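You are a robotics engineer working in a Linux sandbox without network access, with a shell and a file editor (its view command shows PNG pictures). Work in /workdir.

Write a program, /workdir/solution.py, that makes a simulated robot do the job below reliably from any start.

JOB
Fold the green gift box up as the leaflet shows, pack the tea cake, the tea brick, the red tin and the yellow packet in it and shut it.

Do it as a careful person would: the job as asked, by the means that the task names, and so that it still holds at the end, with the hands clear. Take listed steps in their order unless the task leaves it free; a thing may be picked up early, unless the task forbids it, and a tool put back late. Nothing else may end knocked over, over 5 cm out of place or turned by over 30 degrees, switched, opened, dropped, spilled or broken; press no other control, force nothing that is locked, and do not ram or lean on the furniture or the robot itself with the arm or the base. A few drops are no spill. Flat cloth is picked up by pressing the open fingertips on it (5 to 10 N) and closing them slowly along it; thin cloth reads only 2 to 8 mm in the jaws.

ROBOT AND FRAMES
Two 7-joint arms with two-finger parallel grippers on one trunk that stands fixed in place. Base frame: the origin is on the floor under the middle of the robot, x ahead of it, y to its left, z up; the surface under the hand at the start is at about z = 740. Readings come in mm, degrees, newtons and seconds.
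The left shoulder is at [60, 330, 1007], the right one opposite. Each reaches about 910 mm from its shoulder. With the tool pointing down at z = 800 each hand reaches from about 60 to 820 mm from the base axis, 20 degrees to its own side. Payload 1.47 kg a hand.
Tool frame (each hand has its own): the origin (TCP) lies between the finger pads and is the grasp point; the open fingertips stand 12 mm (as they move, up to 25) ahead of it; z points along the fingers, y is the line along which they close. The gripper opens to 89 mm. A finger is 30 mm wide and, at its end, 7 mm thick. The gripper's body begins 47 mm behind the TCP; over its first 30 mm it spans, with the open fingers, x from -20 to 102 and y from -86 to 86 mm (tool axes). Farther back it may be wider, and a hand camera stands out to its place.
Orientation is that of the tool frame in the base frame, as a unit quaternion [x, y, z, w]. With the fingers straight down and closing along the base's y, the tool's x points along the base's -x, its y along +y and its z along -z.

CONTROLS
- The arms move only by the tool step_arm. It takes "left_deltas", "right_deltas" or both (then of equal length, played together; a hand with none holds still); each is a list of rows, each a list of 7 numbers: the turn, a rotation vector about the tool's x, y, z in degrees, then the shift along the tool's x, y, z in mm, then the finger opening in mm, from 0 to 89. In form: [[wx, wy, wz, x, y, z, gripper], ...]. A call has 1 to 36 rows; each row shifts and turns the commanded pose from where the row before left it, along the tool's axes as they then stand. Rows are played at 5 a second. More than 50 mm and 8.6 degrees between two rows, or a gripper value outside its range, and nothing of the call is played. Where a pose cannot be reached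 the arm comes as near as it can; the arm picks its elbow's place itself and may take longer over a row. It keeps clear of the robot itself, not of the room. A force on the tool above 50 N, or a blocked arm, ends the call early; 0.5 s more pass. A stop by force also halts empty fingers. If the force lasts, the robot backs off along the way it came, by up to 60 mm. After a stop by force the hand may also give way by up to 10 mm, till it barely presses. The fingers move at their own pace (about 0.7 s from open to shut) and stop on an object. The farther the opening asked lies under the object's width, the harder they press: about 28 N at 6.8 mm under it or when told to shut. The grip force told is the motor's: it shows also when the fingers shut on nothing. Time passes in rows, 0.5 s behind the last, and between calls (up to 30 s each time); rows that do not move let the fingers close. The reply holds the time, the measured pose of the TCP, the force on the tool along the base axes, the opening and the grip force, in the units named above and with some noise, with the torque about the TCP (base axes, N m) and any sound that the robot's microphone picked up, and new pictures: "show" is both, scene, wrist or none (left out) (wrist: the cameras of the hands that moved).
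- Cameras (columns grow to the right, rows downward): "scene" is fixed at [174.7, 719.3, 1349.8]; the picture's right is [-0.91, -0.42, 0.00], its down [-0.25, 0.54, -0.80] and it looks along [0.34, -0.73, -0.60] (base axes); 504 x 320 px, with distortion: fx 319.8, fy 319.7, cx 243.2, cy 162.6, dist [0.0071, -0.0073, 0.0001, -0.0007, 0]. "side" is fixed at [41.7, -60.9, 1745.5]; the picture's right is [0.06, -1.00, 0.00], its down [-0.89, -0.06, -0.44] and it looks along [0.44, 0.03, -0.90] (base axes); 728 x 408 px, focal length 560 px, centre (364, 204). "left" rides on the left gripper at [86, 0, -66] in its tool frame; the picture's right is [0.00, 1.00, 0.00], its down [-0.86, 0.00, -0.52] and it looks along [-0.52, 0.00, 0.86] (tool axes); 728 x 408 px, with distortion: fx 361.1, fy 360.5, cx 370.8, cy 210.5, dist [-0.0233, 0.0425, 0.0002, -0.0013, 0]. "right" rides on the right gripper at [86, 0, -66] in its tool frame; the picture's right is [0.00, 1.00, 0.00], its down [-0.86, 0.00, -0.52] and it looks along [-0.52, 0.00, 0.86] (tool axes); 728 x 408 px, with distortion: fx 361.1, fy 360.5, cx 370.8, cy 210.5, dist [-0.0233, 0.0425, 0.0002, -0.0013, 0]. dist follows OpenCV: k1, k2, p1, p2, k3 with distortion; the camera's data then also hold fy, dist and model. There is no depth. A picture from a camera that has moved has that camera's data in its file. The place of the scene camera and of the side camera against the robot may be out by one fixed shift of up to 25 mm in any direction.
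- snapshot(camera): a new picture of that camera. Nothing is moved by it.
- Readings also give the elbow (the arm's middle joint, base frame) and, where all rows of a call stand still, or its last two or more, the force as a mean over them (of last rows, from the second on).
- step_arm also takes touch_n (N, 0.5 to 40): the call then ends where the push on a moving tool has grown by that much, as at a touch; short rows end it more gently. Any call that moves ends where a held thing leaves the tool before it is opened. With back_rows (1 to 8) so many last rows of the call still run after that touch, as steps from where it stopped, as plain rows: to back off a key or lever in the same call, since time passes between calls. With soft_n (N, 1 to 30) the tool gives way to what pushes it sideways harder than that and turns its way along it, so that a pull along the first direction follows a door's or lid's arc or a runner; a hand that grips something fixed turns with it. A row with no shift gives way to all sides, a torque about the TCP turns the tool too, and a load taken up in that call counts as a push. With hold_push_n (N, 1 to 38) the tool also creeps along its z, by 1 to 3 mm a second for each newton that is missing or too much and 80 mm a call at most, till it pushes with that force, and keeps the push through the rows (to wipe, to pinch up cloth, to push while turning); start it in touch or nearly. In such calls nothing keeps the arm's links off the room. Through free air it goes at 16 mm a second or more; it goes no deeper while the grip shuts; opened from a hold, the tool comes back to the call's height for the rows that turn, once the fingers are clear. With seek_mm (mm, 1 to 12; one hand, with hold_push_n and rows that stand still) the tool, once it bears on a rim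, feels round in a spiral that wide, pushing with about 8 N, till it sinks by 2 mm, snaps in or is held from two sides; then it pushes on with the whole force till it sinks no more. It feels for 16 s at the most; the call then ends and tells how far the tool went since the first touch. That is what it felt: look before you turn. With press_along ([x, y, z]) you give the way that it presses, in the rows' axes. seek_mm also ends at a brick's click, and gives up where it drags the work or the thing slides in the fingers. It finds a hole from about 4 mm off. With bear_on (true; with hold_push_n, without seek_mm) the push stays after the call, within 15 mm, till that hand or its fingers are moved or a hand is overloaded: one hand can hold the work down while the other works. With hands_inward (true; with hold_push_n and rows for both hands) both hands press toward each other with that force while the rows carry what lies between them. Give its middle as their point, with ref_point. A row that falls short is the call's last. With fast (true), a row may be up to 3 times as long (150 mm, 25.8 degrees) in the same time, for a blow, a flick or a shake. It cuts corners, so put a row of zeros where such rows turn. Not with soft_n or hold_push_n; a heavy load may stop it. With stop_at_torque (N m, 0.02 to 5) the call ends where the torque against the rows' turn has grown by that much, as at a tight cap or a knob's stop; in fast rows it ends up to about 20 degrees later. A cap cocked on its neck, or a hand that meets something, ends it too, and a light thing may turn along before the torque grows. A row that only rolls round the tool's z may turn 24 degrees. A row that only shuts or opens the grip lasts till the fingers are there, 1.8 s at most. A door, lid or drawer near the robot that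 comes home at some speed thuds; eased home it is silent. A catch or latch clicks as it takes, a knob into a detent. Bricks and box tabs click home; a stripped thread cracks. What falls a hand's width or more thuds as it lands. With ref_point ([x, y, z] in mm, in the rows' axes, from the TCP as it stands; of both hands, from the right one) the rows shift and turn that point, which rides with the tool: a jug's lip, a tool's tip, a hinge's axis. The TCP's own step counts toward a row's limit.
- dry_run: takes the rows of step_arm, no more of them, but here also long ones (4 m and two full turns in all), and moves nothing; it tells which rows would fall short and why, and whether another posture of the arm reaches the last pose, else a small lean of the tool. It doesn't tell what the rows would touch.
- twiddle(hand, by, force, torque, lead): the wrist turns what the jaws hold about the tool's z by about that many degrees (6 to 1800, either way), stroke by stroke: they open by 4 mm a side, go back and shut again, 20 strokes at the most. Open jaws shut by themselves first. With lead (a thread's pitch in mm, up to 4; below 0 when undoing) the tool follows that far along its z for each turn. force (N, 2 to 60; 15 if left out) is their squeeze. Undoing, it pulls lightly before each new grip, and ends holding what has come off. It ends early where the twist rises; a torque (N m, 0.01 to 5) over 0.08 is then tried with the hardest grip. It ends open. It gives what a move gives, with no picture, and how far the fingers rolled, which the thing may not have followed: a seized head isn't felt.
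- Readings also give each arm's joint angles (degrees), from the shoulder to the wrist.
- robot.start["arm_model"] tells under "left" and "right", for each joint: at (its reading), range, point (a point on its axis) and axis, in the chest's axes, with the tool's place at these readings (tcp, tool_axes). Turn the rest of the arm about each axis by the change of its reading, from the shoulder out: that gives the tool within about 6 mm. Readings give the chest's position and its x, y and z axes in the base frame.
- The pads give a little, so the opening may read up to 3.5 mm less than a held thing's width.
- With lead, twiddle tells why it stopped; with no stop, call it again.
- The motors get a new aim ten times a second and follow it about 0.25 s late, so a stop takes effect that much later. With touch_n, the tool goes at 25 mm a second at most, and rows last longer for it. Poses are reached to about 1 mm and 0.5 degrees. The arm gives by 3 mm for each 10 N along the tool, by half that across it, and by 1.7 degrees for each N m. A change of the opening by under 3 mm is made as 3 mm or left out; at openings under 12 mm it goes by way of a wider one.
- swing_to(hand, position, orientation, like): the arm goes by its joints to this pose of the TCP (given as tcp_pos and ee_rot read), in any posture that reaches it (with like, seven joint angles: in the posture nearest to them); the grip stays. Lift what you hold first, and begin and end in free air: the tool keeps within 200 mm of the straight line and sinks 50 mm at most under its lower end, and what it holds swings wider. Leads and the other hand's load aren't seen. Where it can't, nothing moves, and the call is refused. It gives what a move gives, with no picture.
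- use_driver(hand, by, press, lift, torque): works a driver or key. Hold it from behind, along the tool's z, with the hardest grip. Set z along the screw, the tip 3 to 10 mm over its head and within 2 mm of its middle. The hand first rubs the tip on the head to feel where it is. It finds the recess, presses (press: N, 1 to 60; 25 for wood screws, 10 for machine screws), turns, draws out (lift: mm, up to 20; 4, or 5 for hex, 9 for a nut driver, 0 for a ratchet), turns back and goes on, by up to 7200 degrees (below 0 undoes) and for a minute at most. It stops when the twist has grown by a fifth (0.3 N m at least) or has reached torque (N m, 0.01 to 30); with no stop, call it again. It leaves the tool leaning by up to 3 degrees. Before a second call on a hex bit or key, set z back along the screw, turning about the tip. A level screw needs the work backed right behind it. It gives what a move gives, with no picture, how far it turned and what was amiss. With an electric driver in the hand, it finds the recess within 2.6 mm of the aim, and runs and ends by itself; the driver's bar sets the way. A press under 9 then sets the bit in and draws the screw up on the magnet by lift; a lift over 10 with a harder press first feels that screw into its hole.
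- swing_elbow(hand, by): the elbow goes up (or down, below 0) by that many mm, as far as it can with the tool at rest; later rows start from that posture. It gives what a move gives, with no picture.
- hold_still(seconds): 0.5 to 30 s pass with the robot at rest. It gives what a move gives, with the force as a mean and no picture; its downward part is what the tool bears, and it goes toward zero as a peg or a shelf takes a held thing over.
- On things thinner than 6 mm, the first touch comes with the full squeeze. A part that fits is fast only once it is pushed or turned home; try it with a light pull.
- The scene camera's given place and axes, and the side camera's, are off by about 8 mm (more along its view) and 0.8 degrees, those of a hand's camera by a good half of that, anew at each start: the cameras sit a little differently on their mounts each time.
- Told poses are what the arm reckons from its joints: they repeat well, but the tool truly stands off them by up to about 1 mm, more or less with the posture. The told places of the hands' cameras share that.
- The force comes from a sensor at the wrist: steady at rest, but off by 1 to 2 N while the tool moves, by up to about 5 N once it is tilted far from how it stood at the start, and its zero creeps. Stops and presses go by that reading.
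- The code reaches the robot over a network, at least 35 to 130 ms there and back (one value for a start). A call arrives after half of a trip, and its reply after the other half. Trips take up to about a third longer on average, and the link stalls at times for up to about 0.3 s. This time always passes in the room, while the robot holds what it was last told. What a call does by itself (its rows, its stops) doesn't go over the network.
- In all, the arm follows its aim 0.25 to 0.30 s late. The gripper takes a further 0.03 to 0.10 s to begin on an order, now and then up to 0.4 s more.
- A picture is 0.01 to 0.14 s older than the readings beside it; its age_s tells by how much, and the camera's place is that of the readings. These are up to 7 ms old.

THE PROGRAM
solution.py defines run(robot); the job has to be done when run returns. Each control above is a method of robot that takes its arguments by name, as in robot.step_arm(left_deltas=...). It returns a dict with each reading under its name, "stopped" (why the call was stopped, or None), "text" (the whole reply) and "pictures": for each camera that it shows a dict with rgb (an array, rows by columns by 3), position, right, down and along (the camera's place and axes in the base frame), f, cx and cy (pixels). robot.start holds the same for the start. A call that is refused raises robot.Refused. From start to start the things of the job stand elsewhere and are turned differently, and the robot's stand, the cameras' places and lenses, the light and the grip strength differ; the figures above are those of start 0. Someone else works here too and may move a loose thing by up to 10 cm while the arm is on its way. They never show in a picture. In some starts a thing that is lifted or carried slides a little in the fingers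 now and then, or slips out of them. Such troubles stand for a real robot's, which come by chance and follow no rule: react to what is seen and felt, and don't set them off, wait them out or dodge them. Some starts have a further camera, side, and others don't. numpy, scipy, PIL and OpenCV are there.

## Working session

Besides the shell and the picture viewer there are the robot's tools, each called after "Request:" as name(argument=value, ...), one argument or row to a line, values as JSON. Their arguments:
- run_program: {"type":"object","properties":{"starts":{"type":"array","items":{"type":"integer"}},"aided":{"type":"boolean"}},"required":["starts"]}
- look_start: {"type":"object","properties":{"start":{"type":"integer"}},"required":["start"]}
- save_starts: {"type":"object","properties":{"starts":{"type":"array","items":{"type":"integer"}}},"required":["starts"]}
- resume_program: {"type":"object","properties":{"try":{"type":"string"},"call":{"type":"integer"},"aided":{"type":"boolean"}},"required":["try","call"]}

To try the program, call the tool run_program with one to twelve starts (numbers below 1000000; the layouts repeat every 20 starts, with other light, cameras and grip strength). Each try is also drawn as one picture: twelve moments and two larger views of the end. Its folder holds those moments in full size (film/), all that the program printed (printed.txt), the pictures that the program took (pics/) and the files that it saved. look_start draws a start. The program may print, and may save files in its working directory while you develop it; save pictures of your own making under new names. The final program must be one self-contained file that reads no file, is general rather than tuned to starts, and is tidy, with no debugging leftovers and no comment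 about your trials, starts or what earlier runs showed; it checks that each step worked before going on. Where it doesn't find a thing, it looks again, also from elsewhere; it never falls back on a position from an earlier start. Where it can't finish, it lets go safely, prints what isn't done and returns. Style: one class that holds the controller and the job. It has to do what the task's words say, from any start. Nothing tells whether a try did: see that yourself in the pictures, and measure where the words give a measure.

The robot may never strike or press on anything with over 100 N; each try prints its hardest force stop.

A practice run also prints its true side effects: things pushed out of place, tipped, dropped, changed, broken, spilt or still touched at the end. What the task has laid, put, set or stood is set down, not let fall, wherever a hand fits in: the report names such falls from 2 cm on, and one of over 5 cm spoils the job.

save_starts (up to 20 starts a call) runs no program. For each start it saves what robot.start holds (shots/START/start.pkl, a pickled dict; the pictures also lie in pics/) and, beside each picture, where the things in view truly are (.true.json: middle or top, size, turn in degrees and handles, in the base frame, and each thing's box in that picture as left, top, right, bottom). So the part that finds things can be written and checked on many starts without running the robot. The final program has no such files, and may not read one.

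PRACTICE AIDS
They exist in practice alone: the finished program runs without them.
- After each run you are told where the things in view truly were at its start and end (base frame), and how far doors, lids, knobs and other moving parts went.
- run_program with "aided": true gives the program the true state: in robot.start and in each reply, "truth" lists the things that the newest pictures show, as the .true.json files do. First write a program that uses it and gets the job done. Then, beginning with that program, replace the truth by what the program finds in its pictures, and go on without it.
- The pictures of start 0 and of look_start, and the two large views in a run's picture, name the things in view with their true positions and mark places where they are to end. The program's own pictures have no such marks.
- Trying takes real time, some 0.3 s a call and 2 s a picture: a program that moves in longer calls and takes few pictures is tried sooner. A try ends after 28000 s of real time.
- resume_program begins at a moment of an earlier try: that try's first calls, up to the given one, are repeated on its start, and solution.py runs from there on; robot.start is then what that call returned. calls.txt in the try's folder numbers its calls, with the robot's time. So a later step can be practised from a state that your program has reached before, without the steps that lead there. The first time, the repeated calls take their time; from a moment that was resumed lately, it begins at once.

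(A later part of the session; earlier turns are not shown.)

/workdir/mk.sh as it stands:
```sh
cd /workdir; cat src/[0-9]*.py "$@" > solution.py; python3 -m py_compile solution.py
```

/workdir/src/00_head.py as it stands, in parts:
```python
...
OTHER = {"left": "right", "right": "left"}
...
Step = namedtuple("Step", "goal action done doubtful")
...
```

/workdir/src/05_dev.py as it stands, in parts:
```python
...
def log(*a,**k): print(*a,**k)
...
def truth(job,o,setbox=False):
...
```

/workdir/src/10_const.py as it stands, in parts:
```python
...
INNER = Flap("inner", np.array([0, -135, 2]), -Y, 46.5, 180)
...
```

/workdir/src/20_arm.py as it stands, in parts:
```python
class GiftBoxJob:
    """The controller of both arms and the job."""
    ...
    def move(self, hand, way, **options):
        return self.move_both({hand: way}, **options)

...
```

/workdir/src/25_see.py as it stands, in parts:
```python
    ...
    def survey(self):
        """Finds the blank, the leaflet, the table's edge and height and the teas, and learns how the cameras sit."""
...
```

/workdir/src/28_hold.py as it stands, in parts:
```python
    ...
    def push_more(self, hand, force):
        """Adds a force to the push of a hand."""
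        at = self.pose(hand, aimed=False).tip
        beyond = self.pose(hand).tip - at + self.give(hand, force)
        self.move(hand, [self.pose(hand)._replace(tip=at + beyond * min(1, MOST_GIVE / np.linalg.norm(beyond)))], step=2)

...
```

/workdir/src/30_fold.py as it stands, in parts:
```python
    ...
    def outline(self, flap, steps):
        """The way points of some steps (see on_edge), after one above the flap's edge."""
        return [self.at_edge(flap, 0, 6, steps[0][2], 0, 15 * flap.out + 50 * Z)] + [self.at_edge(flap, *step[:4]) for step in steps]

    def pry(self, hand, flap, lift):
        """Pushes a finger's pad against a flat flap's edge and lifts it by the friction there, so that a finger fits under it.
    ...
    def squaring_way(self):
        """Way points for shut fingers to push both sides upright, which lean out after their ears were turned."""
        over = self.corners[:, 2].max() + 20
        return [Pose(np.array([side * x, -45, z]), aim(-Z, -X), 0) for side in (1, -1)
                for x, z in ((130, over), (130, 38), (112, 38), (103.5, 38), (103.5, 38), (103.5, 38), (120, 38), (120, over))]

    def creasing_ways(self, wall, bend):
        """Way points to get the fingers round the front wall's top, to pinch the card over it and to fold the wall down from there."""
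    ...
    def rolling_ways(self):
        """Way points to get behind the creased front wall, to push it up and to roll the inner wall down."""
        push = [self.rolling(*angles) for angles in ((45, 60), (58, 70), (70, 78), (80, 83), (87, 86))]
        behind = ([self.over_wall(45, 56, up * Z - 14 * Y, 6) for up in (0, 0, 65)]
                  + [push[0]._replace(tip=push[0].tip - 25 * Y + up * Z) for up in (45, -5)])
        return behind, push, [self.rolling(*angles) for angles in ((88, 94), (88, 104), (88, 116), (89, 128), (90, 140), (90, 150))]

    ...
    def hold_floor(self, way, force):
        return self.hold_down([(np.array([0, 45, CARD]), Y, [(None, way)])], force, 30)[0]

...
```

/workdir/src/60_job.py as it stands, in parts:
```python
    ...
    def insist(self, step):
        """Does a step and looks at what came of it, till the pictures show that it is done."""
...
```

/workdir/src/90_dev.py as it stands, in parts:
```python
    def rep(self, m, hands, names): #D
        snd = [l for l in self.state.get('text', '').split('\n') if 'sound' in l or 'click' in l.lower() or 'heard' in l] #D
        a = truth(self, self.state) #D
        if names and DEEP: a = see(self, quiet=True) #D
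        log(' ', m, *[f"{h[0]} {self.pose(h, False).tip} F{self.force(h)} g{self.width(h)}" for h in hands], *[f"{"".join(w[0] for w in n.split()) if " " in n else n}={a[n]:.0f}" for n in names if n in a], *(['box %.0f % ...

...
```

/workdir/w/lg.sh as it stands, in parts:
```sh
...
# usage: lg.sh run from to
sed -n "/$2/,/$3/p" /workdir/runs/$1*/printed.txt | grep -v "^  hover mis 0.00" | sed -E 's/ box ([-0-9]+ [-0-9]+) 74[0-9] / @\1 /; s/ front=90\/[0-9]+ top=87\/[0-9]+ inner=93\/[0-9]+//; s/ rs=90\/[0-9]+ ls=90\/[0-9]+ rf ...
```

```bash
cd /workdir; for s in 68 51 49 50 47; do echo "#### $s"; awk '/== lock the front/{n++} n==1' runs/067_start$s/printed.txt | grep -v "^  hover mis 0.00" | sed -E 's/ box ([-0-9]+ [-0-9]+) 74[0-9] / @\1 /; s/  +/ /g' | cut -c1-190 | awk '/^ look/{print; exit} {print}'; done
```

```text
#### 68
== lock the front wall t=579 cpu=101
== make room t=579 cpu=102
slide (-15, 0, 0)
pair 30 ('left', 24, 25, 93, 0, 0, 0)
 hover mis 0.012 vs truth 0.4 1.4 0.8 vs last -0.0 0.6 0.6
 press l [ 22.6 -31.3 2.3] F[ 0.4 -1.1 11.7] g61.1 @514 -26 -155 0
 press r [ 22.7 194.4 2.3] F[ 0.4 0.1 10.1] g60.7 @514 -26 -155 0
 slid l [ 33.2 -37.1 2.1] F[-4.5 1.2 9.8] g61.1 r [ 34.5 188.9 2.4] F[-3. 1.8 9.3] g60.7 @505 -26 -155 0
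 look mis 0.003 vs truth 0.0 0.8 0.0 vs last 5.6 0.0 -0.2 rs=79/80 ls=77/77 rfe=87/88 lfe=89/89 rbe=100/100 lbe=98/98
#### 51
== lock the front wall t=478 cpu=85
pair 26 ('right', 22, 23, 42, 0, 1, 0)
 hover mis 0.017 vs truth -1.6 -1.8 0.1 vs last -0.7 -1.2 -0.1
 press r [ 1.2 43.7 9. ] F[ 1.8 5.8 34.7] g31.6 @526 15 -174 0
 square l [ 1.5 -169.1 54.1] F[ 0.1 -0.2 0.1] g56.1 front=0 top=1 inner=-0 rs=85 ls=91 rfe=90 lfe=88 @526 15 -174 0
 preload l [ 1. -151.1 2.5] F[ -3.4 -14.2 1.6] g58.9 @526 15 -174 0
 preload l [ 1.2 -151. 2.5] F[ -3. -14.2 2. ] g58.9 @526 15 -174 0
 preload l [ 1.3 -150.7 2.6] F[ -1.6 -16.1 2.9] g59.2 @526 15 -174 0
 first l [ 4.6 -128. 44.6] F[-0.7 -3.7 0.3] g57.4 inner=41 front=7 top=10 @526 14 -174 0
 laden [-0.1 -3.5 1. ] [-0. -0.3 0.2]
 pinch l [ -1. -90.9 49.8] F[-1.9 -3.2 3.6] g7.8 front=32 top=11 inner=108 rs=86 ls=91 rfe=90 lfe=88 @526 15 -174 0
 behind l [ -0. -152.6 55.6] F[-0.5 -0. 0.2] g24.8 front=17 top=1 inner=78 rs=87 ls=91 rfe=87 lfe=88 @526 14 -173 0
 up l [ -0.1 -69.5 50. ] F[ 0.1 -1.6 1.2] g32.5 front=28 top=6 inner=127 rs=87 ls=91 rfe=87 lfe=88 @526 14 -173 0
 roll l [ -0.1 -66.4 10.7] F[0.2 1.1 2.7] g30.4 front=5 top=7 inner=155 rs=87 ls=91 rfe=87 lfe=88 @526 14 -173 0
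 clamp l [ -0.7 -77.7 5.8] F[0.2 0.3 3.9] g0.0 front=9 top=15 inner=155 @526 14 -173 0
 no press l [ 5.4 -81.9 33.5] F[-0.3 0. -0.2] g0.0 @526 14 -173 0
Trouble while trying to lock the front wall: the box is not under the hand as it should be.
 look mis 0.004 vs truth 0.0 0.1 -0.6 vs last -0.1 -1.3 0.2 front=-1/11 top=9/4 inner=92/91 rs=86/88 ls=92/91 rfe=86/87 lfe=87/88 rbe=92/92 lbe=92/91
#### 49
== lock the front wall t=410 cpu=76
pair 25 ('right', 22, 23, 42, 0, 1, 0)
 press r [ 1.3 44.6 9.1] F[ 0.2 7.7 35.5] g31.6 @491 138 175 0
 square l [ -1.1 -168.7 53.8] F[-0.2 -0.2 0.1] g56.0 front=-0 top=1 inner=-0 rs=88 ls=89 rfe=89 lfe=89 @491 138 175 0
 preload l [ -1.3 -150.8 2.4] F[ -1.9 -16.1 0.6] g59.2 @491 139 175 0
 first l [ -0.8 -132.1 47.8] F[ -1.8 -10.6 9.8] g58.4 inner=47 front=-0 top=11 @491 138 175 0
 laden [ 0.9 -2.4 0. ] [-0.2 -0.2 0.1]
 pinch l [ -0.5 -89.1 47.6] F[ 2.2 -0.5 -0.2] g3.2 front=81 top=4 inner=5 rs=88 ls=89 rfe=89 lfe=89 @491 138 175 0
 behind l [ -1.1 -151.6 55.2] F[ 0. -0.2 0.3] g25.6 front=38 top=41 inner=15 rs=88 ls=89 rfe=89 lfe=89 @491 138 175 0
 up l [ -1.4 -69.7 51. ] F[-0.7 -1.9 3.3] g32.0 front=88 top=58 inner=24 rs=88 ls=89 rfe=89 lfe=89 @491 138 175 0
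 roll l [ -2.4 -67.2 12.4] F[-0.6 -1.6 5.3] g31.6 front=90 top=98 inner=49 rs=90 ls=90 rfe=90 lfe=90 @491 138 175 0
 clamp l [ -2.1 -73.3 8.8] F[2.3 2.1 9.9] g20.0 front=89 top=82 inner=83 @491 138 175 0
 clamp l [ -1.3 -78.1 9.4] F[ 4. -2. 11.2] g9.6 front=90 top=72 inner=108 @491 138 175 0
 press l [ -0.9 -77. 49.5] F[-0.8 0.5 21.5] g0.0 @491 138 175 0 heard: click, click
 home 2 l [ -0.7 -77.3 64.1] F[-0.2 -0.1 -0.3] g0.0 front=89 top=87 inner=92 @491 138 175 0
 look mis 0.004 vs truth 1.0 1.1 0.0 vs last -0.0 0.5 0.3 front=90/89 top=87/87 inner=93/92 rs=90/90 ls=90/90 rfe=90/90 lfe=90/90 rbe=92/92 lbe=90/90
#### 50
== lock the front wall t=497 cpu=84
pair 25 ('right', 22, 23, 42, 0, 1, 0)
 hover mis 0.016 vs truth -0.7 0.0 -0.3 vs last -1.9 -2.0 0.1
 press r [ 2.1 44.5 9.5] F[ 1.3 6.3 34.8] g31.6 @495 78 178 0
 square l [ -0.2 -168.2 54.2] F[-0. 0.3 -0.2] g56.4 front=0 top=1 inner=-0 rs=90 ls=89 rfe=88 lfe=89 @495 79 178 0
 preload l [ 0.7 -149.9 2.7] F[ -2.4 -12.8 1.2] g59.2 @495 79 178 0
 preload l [ 0.8 -149.6 2.6] F[ -1.5 -15. 2.4] g60.0 @495 79 178 0
 first l [ 4.1 -127.1 44.1] F[-1. -4.6 1.2] g57.2 inner=39 front=7 top=11 @495 78 178 0
 laden [-0.4 -3.3 0.3] [-0.1 -0.1 -0.3]
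 pinch l [ 0.7 -89.6 49. ] F[ 0. -0.5 -0.1] g3.2 front=80 top=3 inner=8 rs=90 ls=89 rfe=89 lfe=89 @496 78 178 0
 behind l [ 0.8 -152.9 56.8] F[-0.2 0.1 0. ] g24.8 front=38 top=37 inner=16 rs=90 ls=89 rfe=88 lfe=89 @496 78 178 0
 up l [ 0.1 -69.9 51.4] F[-0.6 -1.9 1.3] g31.2 front=90 top=54 inner=24 rs=90 ls=89 rfe=90 lfe=90 @496 78 178 0
 roll l [ -1. -66.1 14.1] F[-0.1 -0.7 5.4] g31.6 front=90 top=98 inner=48 rs=90 ls=90 rfe=90 lfe=90 @496 78 178 0
 clamp l [ -0.9 -71.4 9.8] F[1.2 6. 8.6] g22.4 front=89 top=90 inner=72 @496 78 178 0
 clamp l [ 0.3 -77.3 11. ] F[ 5.4 -3.2 12.8] g9.6 front=90 top=72 inner=108 @495 78 178 0
 press l [ 1.4 -77.2 49.8] F[ 0.1 0.3 23.7] g0.0 @495 78 178 0
 home 2 l [ 0.9 -77.5 64.9] F[ 0.3 0.1 -0.4] g0.0 front=89 top=88 inner=91 @495 78 178 0
 look mis 0.003 vs truth 2.5 2.6 0.0 vs last 0.3 -0.5 0.4 front=90/89 top=87/88 inner=93/91 rs=90/90 ls=90/90 rfe=90/90 lfe=90/90 rbe=97/97 lbe=87/87
#### 47
== lock the front wall t=410 cpu=71
pair 25 ('right', 22, 23, 42, 0, 1, 0)
 hover mis 0.015 vs truth -1.4 -0.3 0.4 vs last -1.9 -2.1 0.1
 press r [ 1.1 44.9 9.4] F[ 0.4 6.1 34.4] g31.3 @530 160 172 0
 hover mis 0.010 vs truth 0.8 0.6 0.1 vs last 0.2 -1.2 -0.2
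 square l [ -1.1 -168.5 54.8] F[0.1 0.3 0.1] g55.9 front=0 top=1 inner=-0 rs=88 ls=88 rfe=88 lfe=89 @530 160 172 0
 preload l [ -1.2 -149.4 2.5] F[ -1.5 -12.6 1.2] g58.8 @530 160 172 0
 preload l [ -1.1 -149. 2.4] F[ -1.8 -14.4 1.5] g58.8 @530 160 172 0
 preload l [ -1. -148.9 2.4] F[ -1.6 -14.1 1.3] g58.8 @530 160 172 0
 first l [ 3.6 -121.7 40.8] F[-0.1 -2.5 0.4] g56.8 inner=36 front=10 top=12 @530 159 172 0
 laden [ 0. -2.4 0.6] [-0.1 0.4 0.2]
 pinch l [ -1. -90.2 47.8] F[-0.6 1.4 -0.1] g3.2 front=77 top=7 inner=6 rs=88 ls=87 rfe=88 lfe=89 @530 160 172 0
 behind l [ -0.6 -153.5 56. ] F[-0.1 0.3 0.1] g25.7 front=40 top=39 inner=14 rs=88 ls=87 rfe=88 lfe=89 @530 160 172 0
 up l [ -0.6 -70.4 50.5] F[-0.9 -0.6 2.5] g32.5 front=89 top=57 inner=22 rs=88 ls=87 rfe=90 lfe=90 @530 160 172 0
 roll l [ -1.2 -66. 11. ] F[0.1 1.9 3.3] g30.4 front=90 top=98 inner=51 rs=90 ls=90 rfe=90 lfe=91 @530 160 172 0
 clamp l [ -1.4 -76.5 8.3] F[2.1 1.5 8.4] g9.2 front=90 top=72 inner=108 @530 159 172 0
 press l [ -0.3 -78. 49.4] F[-0.3 -0. 21.7] g0.0 @530 159 172 0 heard: click, click
 home 2 l [ 0.4 -78.7 64.5] F[ 0.1 0.2 -0.2] g0.0 front=89 top=84 inner=95 @530 159 172 0
 look mis 0.004 vs truth 0.8 2.5 0.4 vs last 0.3 -0.3 0.1 front=90/89 top=87/84 inner=93/95 rs=90/90 ls=90/89 rfe=90/90 lfe=90/90 rbe=95/95 lbe=91/92
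```

```bash
cd /workdir; cat w/res.py w/resume.py w/mont.py; cd w; python3 res.py 067.62 | head -30; ls ../runs/067_start62/pics | wc -l;  for s in 68; do echo "#### $s"; awk '/== lock the front/{n++} n==1' ../runs/067_start$s/printed.txt | grep -v "^  hover mis 0.00" | sed -E 's/ box ([-0-9]+ [-0-9]+) 74[0-9] / @\1 /; s/  +/ /g' | cut -c1-190 | tail -n +10; done
```

```text
import sys,glob,pickle,base64,os
d=sorted(glob.glob('/workdir/runs/%s*'%sys.argv[1].replace('.','_start')))[0]
fs=sorted(glob.glob(d+'/**/state_*.pkl',recursive=True))
calls=[l.split() for l in open(d+'/calls.txt') if l[0].isdigit()]
def call(f):
    t=float(f[-10:-4]); return max(int(c[0]) for c in calls if float(c[1])<t+1.5 and c[3]=='snapshot')
if len(sys.argv)<3:
    for f in fs:
        s=pickle.load(open(f,'rb')); print(f[-10:-4],call(f),' '.join('%s=%.0f'%(''.join(w[0] for w in k.split()) if ' ' in k else k,v) for k,v in s['belief'].items() if abs(v)>1),s['set_down'])
else:
    f=min(fs,key=lambda f:abs(float(f[-10:-4])-float(sys.argv[2])))
    src=open('/workdir/w/full.py').read().replace("    b.work()","""    if robot.start['time_s']<1:
        b.work(); return log('end t=%%.0f cpu=%%.0f'%%(b.state['time_s'],time.process_time()),time.strftime('%%H:%%M:%%S'))
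    import base64
    d=pickle.loads(base64.b64decode(%r))
    for k in ('table','table_edge','mounts','tints','set_down'): setattr(b,k,d[k])
    b.locked=d.get('locked',dict(LOCKED) if d['belief']['front']>80 else {}); d['belief'].update(b.locked)
    b.believe(d['belief']); b.leaflet=Match(*d['leaflet']); b.teas={k:Match(*v) for k,v in d['teas'].items()}
    b.sights=[b.sight(h) for h in HANDS]
    %s"""%(base64.b64encode(open(f,'rb').read()),sys.argv[3] if len(sys.argv)>3 else 'b.work()'))
    open('/workdir/w/resume.py','w').write(src); os.system('sh /workdir/mk.sh w/resume.py'); print(os.path.basename(d),'call',call(f))

class Tap:
    def __init__(s,r): s.r=r; s.job=None
    def __getattr__(s,n): return getattr(s.r,n)
    def snapshot(s,camera):
        o=s.r.snapshot(camera=camera); truth(s.job,o); return o
def run(robot):
    global DEEP
    DEEP='truth' in robot.start
    t=Tap(robot); b=t.job=GiftBoxJob(t); truth(b,robot.start); log('wall',time.strftime('%H:%M:%S'))
    if robot.start['time_s']<1:
        b.work(); return log('end t=%.0f cpu=%.0f'%(b.state['time_s'],time.process_time()),time.strftime('%H:%M:%S'))
    import base64
    d=pickle.loads(base64.b64decode(b'gASVmgUAAAAAAAB9lCiMBXRhYmxllIwWbnVtcHkuX2NvcmUubXVsdGlhcnJheZSMBnNjYWxhcpSTlIwFbnVtcHmUjAVkdHlwZZSTlIwCZjiUiYiHlFKUKEsDjAE8lE5OTkr/////Sv////9LAHSUYkMIAAAAAAAgh0CUhpRSlIwKdGFibGVfZWRnZZRoBGgHjAJpOJSJiIeUUpQoSwNoC05OTkr/////Sv////9LAHSUYkMI+gAAAAAAAACUhpRSlIwGbW91bnRzlH2UKIwEbGVmdJRoAowMX3JlY29uc3RydWN0lJOUaAWMB25kYXJyYXmUk5RLAIWUQwFilIeUUpQoSwFLBoWUaAqJQzD70pCBq9L5PyY9CUA7PxPAaGWlQ6mmH8AkU/waqivZv1qDM2SF0dQ/NolJt10JpD+UdJRijAVyaWdodJRoHGgeSwCFlGggh5RSlChLAUsGhZRoColDMAnyU6NsLgnAdi5qWD4yE0DtUX0L0a4NwNaz6KI8lbe/XkTGtuyRzj+GZJ4/DE7Hv5R0lGJ1jAV0aW50c5R9lChoGmgcaB5LAIWUaCCHlFKUKEsBSwOFlGgHjAJmNJSJiIeUUpQoSwNoC05OTkr/////Sv////9LAHSUYolDDBfOgD900YU/RESEP5R0lGJoJmgcaB5LAIWUaCCHlFKUKEsBSwOFlGg1iUMM2lGLP7qfez9sB2Y/lHSUYnWMCHNldF9kb3dulH2UKIwIdGVhIGNha2WUiIwJdGVhIGJyaWNrlIiMB3JlZCB0aW6UiIwNeWVsbG93IHBhY2tldJSIdYwGbG9ja2VklH2UKIwFZnJvbnSUS1qMA3RvcJRLV4wFaW5uZXKUS12MCnJpZ2h0IHNpZGWUS1qMCWxlZnQgc2lkZZRLWowPcmlnaHQgZnJvbnQgZWFylEtajA5sZWZ0IGZyb250IGVhcpRLWnWMBmJlbGllZpR9lCiMAXiUaARoCkMIqICcfhCefECUhpRSlIwBeZRoBGgKQwg0ZQbL7Y49QJSGlFKUjAN5YXeUaARoCkMIcNFpa5ckZkCUhpRSlGhHS1poSEtXaElLXYwEYmFja5RHAAAAAAAAAACMA2xpZJRHAAAAAAAAAACMBHR1Y2uUaARoCkMIm+Qw9eEyVECUhpRSlIwKcmlnaHQgc2lkZZRLWowJbGVmdCBzaWRllEtajA9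yaWdodCBmcm9udCBlYXKUS1qMDmxlZnQgZnJvbnQgZWFylEtajA5yaWdodCBiYWNrIGVhcpRoBGgKQwhPLvzqkmBXQJSGlFKUjA1sZWZ0IGJhY2sgZWFylGgEaApDCP0k00CoylZAlIaUUpSMCnJpZ2h0IHdpbmeUaARoCkMIu04X+NRbVUCUhpRSlIwJbGVmdCB3aW5nlGgEaApDCB+GA+HiFFZAlIaUUpR1jAdsZWFmbGV0lEc/6/kboAAAAGgcaB5LAIWUaCCHlFKUKEsBSwKFlGgTiUMQpgIAAAAAAABcAAAAAAAAAJR0lGJHQBgAAAAAAACHlIwEdGVhc5R9lChoQUc/6lF+gAAAAGgcaB5LAIWUaCCHlFKUKEsBSwKFlGgKiUMQun2oaK33fkDVJIyOyVZNQJR0lGJHAAAAAAAAAACHlGhCRz/sgVcAAAAAaBxoHksAhZRoIIeUUpQoSwFLAoWUaAqJQxBKjRwV+F56QIOmwUW9M1BAlHSUYkdAVoAAAAAAAIeUaENHP+Yr6KAAAABoHGgeSwCFlGggh5RSlChLAUsChZRoColDEPQmLPW4Fn9AQIgS0jXJHsCUdJRiRwAAAAAAAAAAh5RoREc/6KmW4AAAAGgcaB5LAIWUaCCHlFKUKEsBSwKFlGgKiUMQnCkU8ekvekB8+nIMgv4cwJR0lGJoBGgKQwgI2A/BvIMHwJSGlFKUh5R1dS4='))
    for k in ('table','table_edge','mounts','tints','set_down'): setattr(b,k,d[k])
    b.locked=d.get('locked',dict(LOCKED) if d['belief']['front']>80 else {}); d['belief'].update(b.locked)
    b.believe(d['belief']); b.leaflet=Match(*d['leaflet']); b.teas={k:Match(*v) for k,v in d['teas'].items()}
    b.sights=[b.sight(h) for h in HANDS]
    b.insist(b.steps()[17]); b.exp_half(); b.work(18); b.robot.hold_still(seconds=30); see(b)
    log('end t=%.0f cpu=%.0f'%(b.state['time_s'],time.process_time()),time.strftime('%H:%M:%S'))
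import sys
from PIL import Image, ImageDraw
# usage: mont.py out cols scale x0 y0 x1 y1 files...
out,cols,scale=sys.argv[1],int(sys.argv[2]),float(sys.argv[3]); box=tuple(map(int,sys.argv[4:8])); fs=sys.argv[8:]
ims=[]
for f in fs:
    im=Image.open(f).convert('RGB')
    if box[2]: im=im.crop(box)
    im=im.resize((int(im.width*scale),int(im.height*scale)),Image.LANCZOS); ImageDraw.Draw(im).text((3,3),f.split('/')[-1],fill=(255,255,0)); ims.append(im)
w,h=max(i.width for i in ims),max(i.height for i in ims)
M=Image.new('RGB',(w*cols,h*((len(ims)+cols-1)//cols)))
for k,im in enumerate(ims): M.paste(im,(k%cols*w,k//cols*h))
M.save(out)
0076.6 30 x=430 y=-11 yaw=339 {}
0147.0 64 x=430 y=-11 yaw=339 rs=89 rfe=-23 rbe=-24 {}
0224.1 99 x=430 y=-11 yaw=339 rs=89 ls=90 rfe=-23 lfe=-31 rbe=-24 lbe=-31 {}
0299.1 126 x=430 y=-12 yaw=339 rs=79 ls=80 rfe=-23 lfe=-31 rbe=91 lbe=91 {}
0373.2 153 x=430 y=-12 yaw=339 rs=78 ls=79 rfe=89 lfe=89 rbe=91 lbe=91 {}
0408.3 170 x=430 y=-12 yaw=339 rs=78 ls=79 rfe=89 lfe=89 rbe=90 lbe=91 {}
0511.9 221 x=431 y=-12 yaw=339 top=-1 inner=107 rs=90 ls=89 rfe=87 lfe=87 rbe=91 lbe=91 {}
0607.2 259 x=433 y=-9 yaw=339 top=3 inner=107 rs=90 ls=90 rfe=88 lfe=87 rbe=91 lbe=91 {}
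0725.5 302 x=435 y=-6 yaw=339 front=9 top=61 inner=38 rs=90 ls=89 rfe=87 lfe=87 rbe=92 lbe=91 {}
0846.9 346 x=436 y=-7 yaw=338 front=9 top=79 inner=19 rs=90 ls=89 rfe=87 lfe=87 rbe=92 lbe=92 {}
0933.2 379 x=436 y=-2 yaw=338 front=35 top=25 inner=129 rs=89 ls=90 rfe=84 lfe=87 rbe=92 lbe=91 {}
190
#### 68
pair 26 ('right', 22, 22, 42, 0, 1, 0)
 press r [ 1.9 43.4 8.7] F[ 2.8 8.1 36.9] g32.3 @505 -26 -155 0
 hover mis 0.010 vs truth 0.0 0.5 0.1 vs last -0.0 0.7 0.1
 square l [ 0.8 -168.7 54.3] F[0.2 0.1 0.1] g56.4 front=0 top=1 inner=0 rs=90 ls=88 rfe=88 lfe=89 @505 -25 -155 0
 preload l [ 0.2 -151.2 2.7] F[ -2.8 -12.4 0.2] g58.7 @504 -25 -155 0
 preload l [ 0.4 -151. 2.7] F[ -2.5 -13.6 0.1] g58.7 @504 -25 -155 0
 preload l [ 0.7 -150.8 2.6] F[ -2.1 -15. 0.3] g59.1 @504 -25 -155 0
 first l [ 0.7 -130.9 49. ] F[-1.3 -8.4 8.4] g57.1 inner=50 front=-0 top=11 @505 -25 -155 0
 laden [ 0. -3. 0.8] [0.5 0.2 0.2]
 pinch l [ -0.2 -89. 49.4] F[-0.8 -0.4 2.4] g0.0 front=31 top=10 inner=114 rs=90 ls=88 rfe=88 lfe=89 @505 -25 -155 0
 behind l [ 0.4 -152.1 56.3] F[-0.3 0. 0.1] g24.8 front=18 top=1 inner=77 rs=90 ls=88 rfe=88 lfe=89 @505 -25 -155 0
 up l [ -0.2 -69.7 50.9] F[-0.9 -1.2 1.4] g32.3 front=29 top=6 inner=126 rs=90 ls=88 rfe=88 lfe=89 @505 -25 -155 0
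 roll l [ -0.2 -66.7 10.8] F[-0.3 0.9 2.5] g30.4 front=6 top=7 inner=155 rs=90 ls=88 rfe=88 lfe=89 @505 -25 -155 0
 clamp l [ -0.5 -76.5 6.5] F[-0.1 -0. 4. ] g0.0 front=10 top=14 inner=155 @505 -25 -155 0
 no press l [ 2.9 -83.5 35. ] F[ 0.1 0. -0.1] g0.0 @505 -25 -155 0
Trouble while trying to lock the front wall: the box is not under the hand as it should be.
 look mis 0.004 vs truth 0.5 0.8 0.3 vs last -0.5 0.0 0.3 front=-0/11 top=18/1 inner=82/91 rs=89/90 ls=89/88 rfe=86/88 lfe=88/89 rbe=100/100 lbe=99/98
```

```bash
cd /workdir; diff bak/src_1000/30_fold.py src/30_fold.py; grep -A8 "square" runs/062_start4[2358]/printed.txt | grep -E "first|pinch|behind" | cut -c1-170
```

```text
37c37
<                 if abs(lacking) < 2:
---
>                 if -2 < lacking < 1.5:
38a39,40
>             if lacking > push / 2:
>                 raise Failure(f"the edge of the {flap.name} is not felt")
59c61
<                 *((angle, 12 + (lean - 12) * share, 17, 11 - share, 0, 4 + 2 * share + np.clip(angle - 140, 0, 5))
---
>                 *((angle, 12 + (lean - 12) * share, 17, 11 - share, 0, 4 + 2 * share + np.clip(angle - 140, 0, 5) * ("side" in flap.name))
66c68
<             shifted = flap._replace(crease=flap.crease + offset, overfold=flap.overfold + 8 * (angle > 60))
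---
>             shifted = flap._replace(crease=flap.crease + offset, overfold=flap.overfold + 6 * (angle > 60))
76c78,80
<         self.move(hand, [self.at_edge(flap, *bend[0][:4], 10 * flap.out + up * Z) for up in (45, 0)[angle < 14:]], step=10)
---
>         else:
>             self.move(hand, [self.at_edge(flap, *bend[0][:4], 10 * flap.out + 45 * Z)], step=10)
>         self.move(hand, [self.at_edge(flap, *bend[0][:4], 10 * flap.out)], step=10)
191c195
<         self.shift(OTHER[hand], self.give(OTHER[hand], 9 * Y + 10 * Z), step=2)
---
>         self.push_more(OTHER[hand], 9 * Y + 10 * Z)
199,203c203
<         if DEEP: #D
<             for p in roll[:-1]: #D
<                 self.move(hand, [p], step=4); self.rep('r', [hand], names) #D
<                 if np.linalg.norm(self.force(hand)) > 14: break #D
<         if not self.move(hand, roll[-1:] if DEEP else roll, step=4, touch_n=16):
---
>         if not self.move(hand, roll, step=4, touch_n=16):
214c214
<         self.shift(OTHER[hand], self.give(OTHER[hand], 6 * Y - 6 * Z), step=2)
---
>         self.push_more(OTHER[hand], 6 * Y - 6 * Z)
runs/062_start42/printed.txt-  first r [  -0.3 -132.4   47.5] F[ -0.1 -11.   11.4] g58.2 inner=48 front=-0 top=10 box 429 -12 741 -21 0
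runs/062_start42/printed.txt-  pinch r [  0.3 -89.7  48. ] F[-1.1 -0.7 -0.2] g3.2 front=81 top=4 inner=6 rs=89 ls=84 rfe=89 lfe=90 box 429 -12 742 -21 0
runs/062_start42/printed.txt-  behind r [   0.9 -152.4   56.4] F[0.2 0.1 0.3] g25.3 front=38 top=42 inner=14 rs=89 ls=84 rfe=89 lfe=90 box 430 -12 741 -21 0
runs/062_start43/printed.txt-  first l [   0.2 -131.9   48. ] F[-1.8 -5.   1.8] g57.2 inner=40 front=6 top=11 box 450 27 741 178 0
runs/062_start43/printed.txt-  pinch l [ -0.1 -88.8  47.2] F[ 2.8 -1.1 -0.2] g3.6 front=81 top=4 inner=7 rs=91 ls=89 rfe=89 lfe=89 box 450 27 741 178 0
runs/062_start43/printed.txt-  behind l [  -1.  -152.2   54.9] F[-0.2 -0.1  0. ] g25.2 front=36 top=42 inner=15 rs=91 ls=89 rfe=89 lfe=89 box 451 27 741 178 0
runs/062_start45/printed.txt-  first l [   5.9 -125.7   41. ] F[-0.7 -2.2  0. ] g57.3 inner=37 front=9 top=11 box 527 105 741 178 0
runs/062_start45/printed.txt-  pinch l [  0.  -89.6  47. ] F[-2.3  0.5  0. ] g3.2 front=81 top=5 inner=5 rs=86 ls=88 rfe=90 lfe=89 box 527 105 741 178 0
runs/062_start45/printed.txt-  behind l [   0.2 -152.6   55.8] F[ 0.2  0.  -0.4] g25.3 front=39 top=42 inner=14 rs=86 ls=88 rfe=90 lfe=88 box 527 104 741 178 0
runs/062_start48/printed.txt-  first l [   4.1 -129.3   46.1] F[-0.9 -2.   0.8] g56.4 inner=43 front=7 top=9 box 514 -30 741 -157 0
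runs/062_start48/printed.txt-  pinch l [  0.7 -89.5  48.8] F[ 1.3 -1.1 -0.2] g3.3 front=83 top=1 inner=7 rs=83 ls=91 rfe=90 lfe=90 box 514 -29 741 -157 0
runs/062_start48/printed.txt-  behind l [   0.3 -152.3   56.7] F[-0.2  0.4  0.3] g25.5 front=38 top=42 inner=15 rs=83 ls=91 rfe=90 lfe=90 box 514 -30 741 -157 0
```

```bash
cd /workdir; cat > src/95_exp.py <<'EOF'

    def exp_entry(self):
        wall, bend = 0, 0
        lift = [(angle, lean, 56, 0, push, 2 * (angle > 0)) for angle, lean, push in
                ((0, 3.7, 18), (6, -1, 20), (14, -1, 22), (25, 4, 22), (35, 9, 20), (45, 15, 20), (56, 22, 20))]
        square, pried = self.squaring_way(), self.outline(INNER, lift)
        (pinch, crease), (behind, push, roll) = self.creasing_ways(wall, bend), self.rolling_ways()
        hand = self.hold_floor(square + pried + pinch + crease + behind + push + roll, -9 * Y - 36 * Z)
        names = ['front', 'top', 'inner']
        self.move(hand, pried[:1], step=25)
        self.pry(hand, INNER, lift)
        self.rep('pried', [hand], names)
        self.push_more(OTHER[hand], 9 * Y + 10 * Z)
        for p in pinch:
            self.move(hand, [p], step=8)
            self.rep('e', [hand], names)
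EOF
cat > w/x2.py <<'EOF'

class Tap:
    def __init__(s,r): s.r=r; s.job=None
    def __getattr__(s,n): return getattr(s.r,n)
    def snapshot(s,camera):
        o=s.r.snapshot(camera=camera); truth(s.job,o); return o
def run(robot):
    global DEEP
    DEEP='truth' in robot.start
    t=Tap(robot); b=t.job=GiftBoxJob(t); truth(b,robot.start); log('wall',time.strftime('%H:%M:%S'))
    b.survey()
    b.insist(Step("make room", b.make_room, b.has_room, []))
    b.exp_entry()
    log('end t=%.0f cpu=%.0f'%(b.state['time_s'],time.process_time()),time.strftime('%H:%M:%S'))
EOF
sh mk.sh w/x2.py
```

```text
(no output)
```

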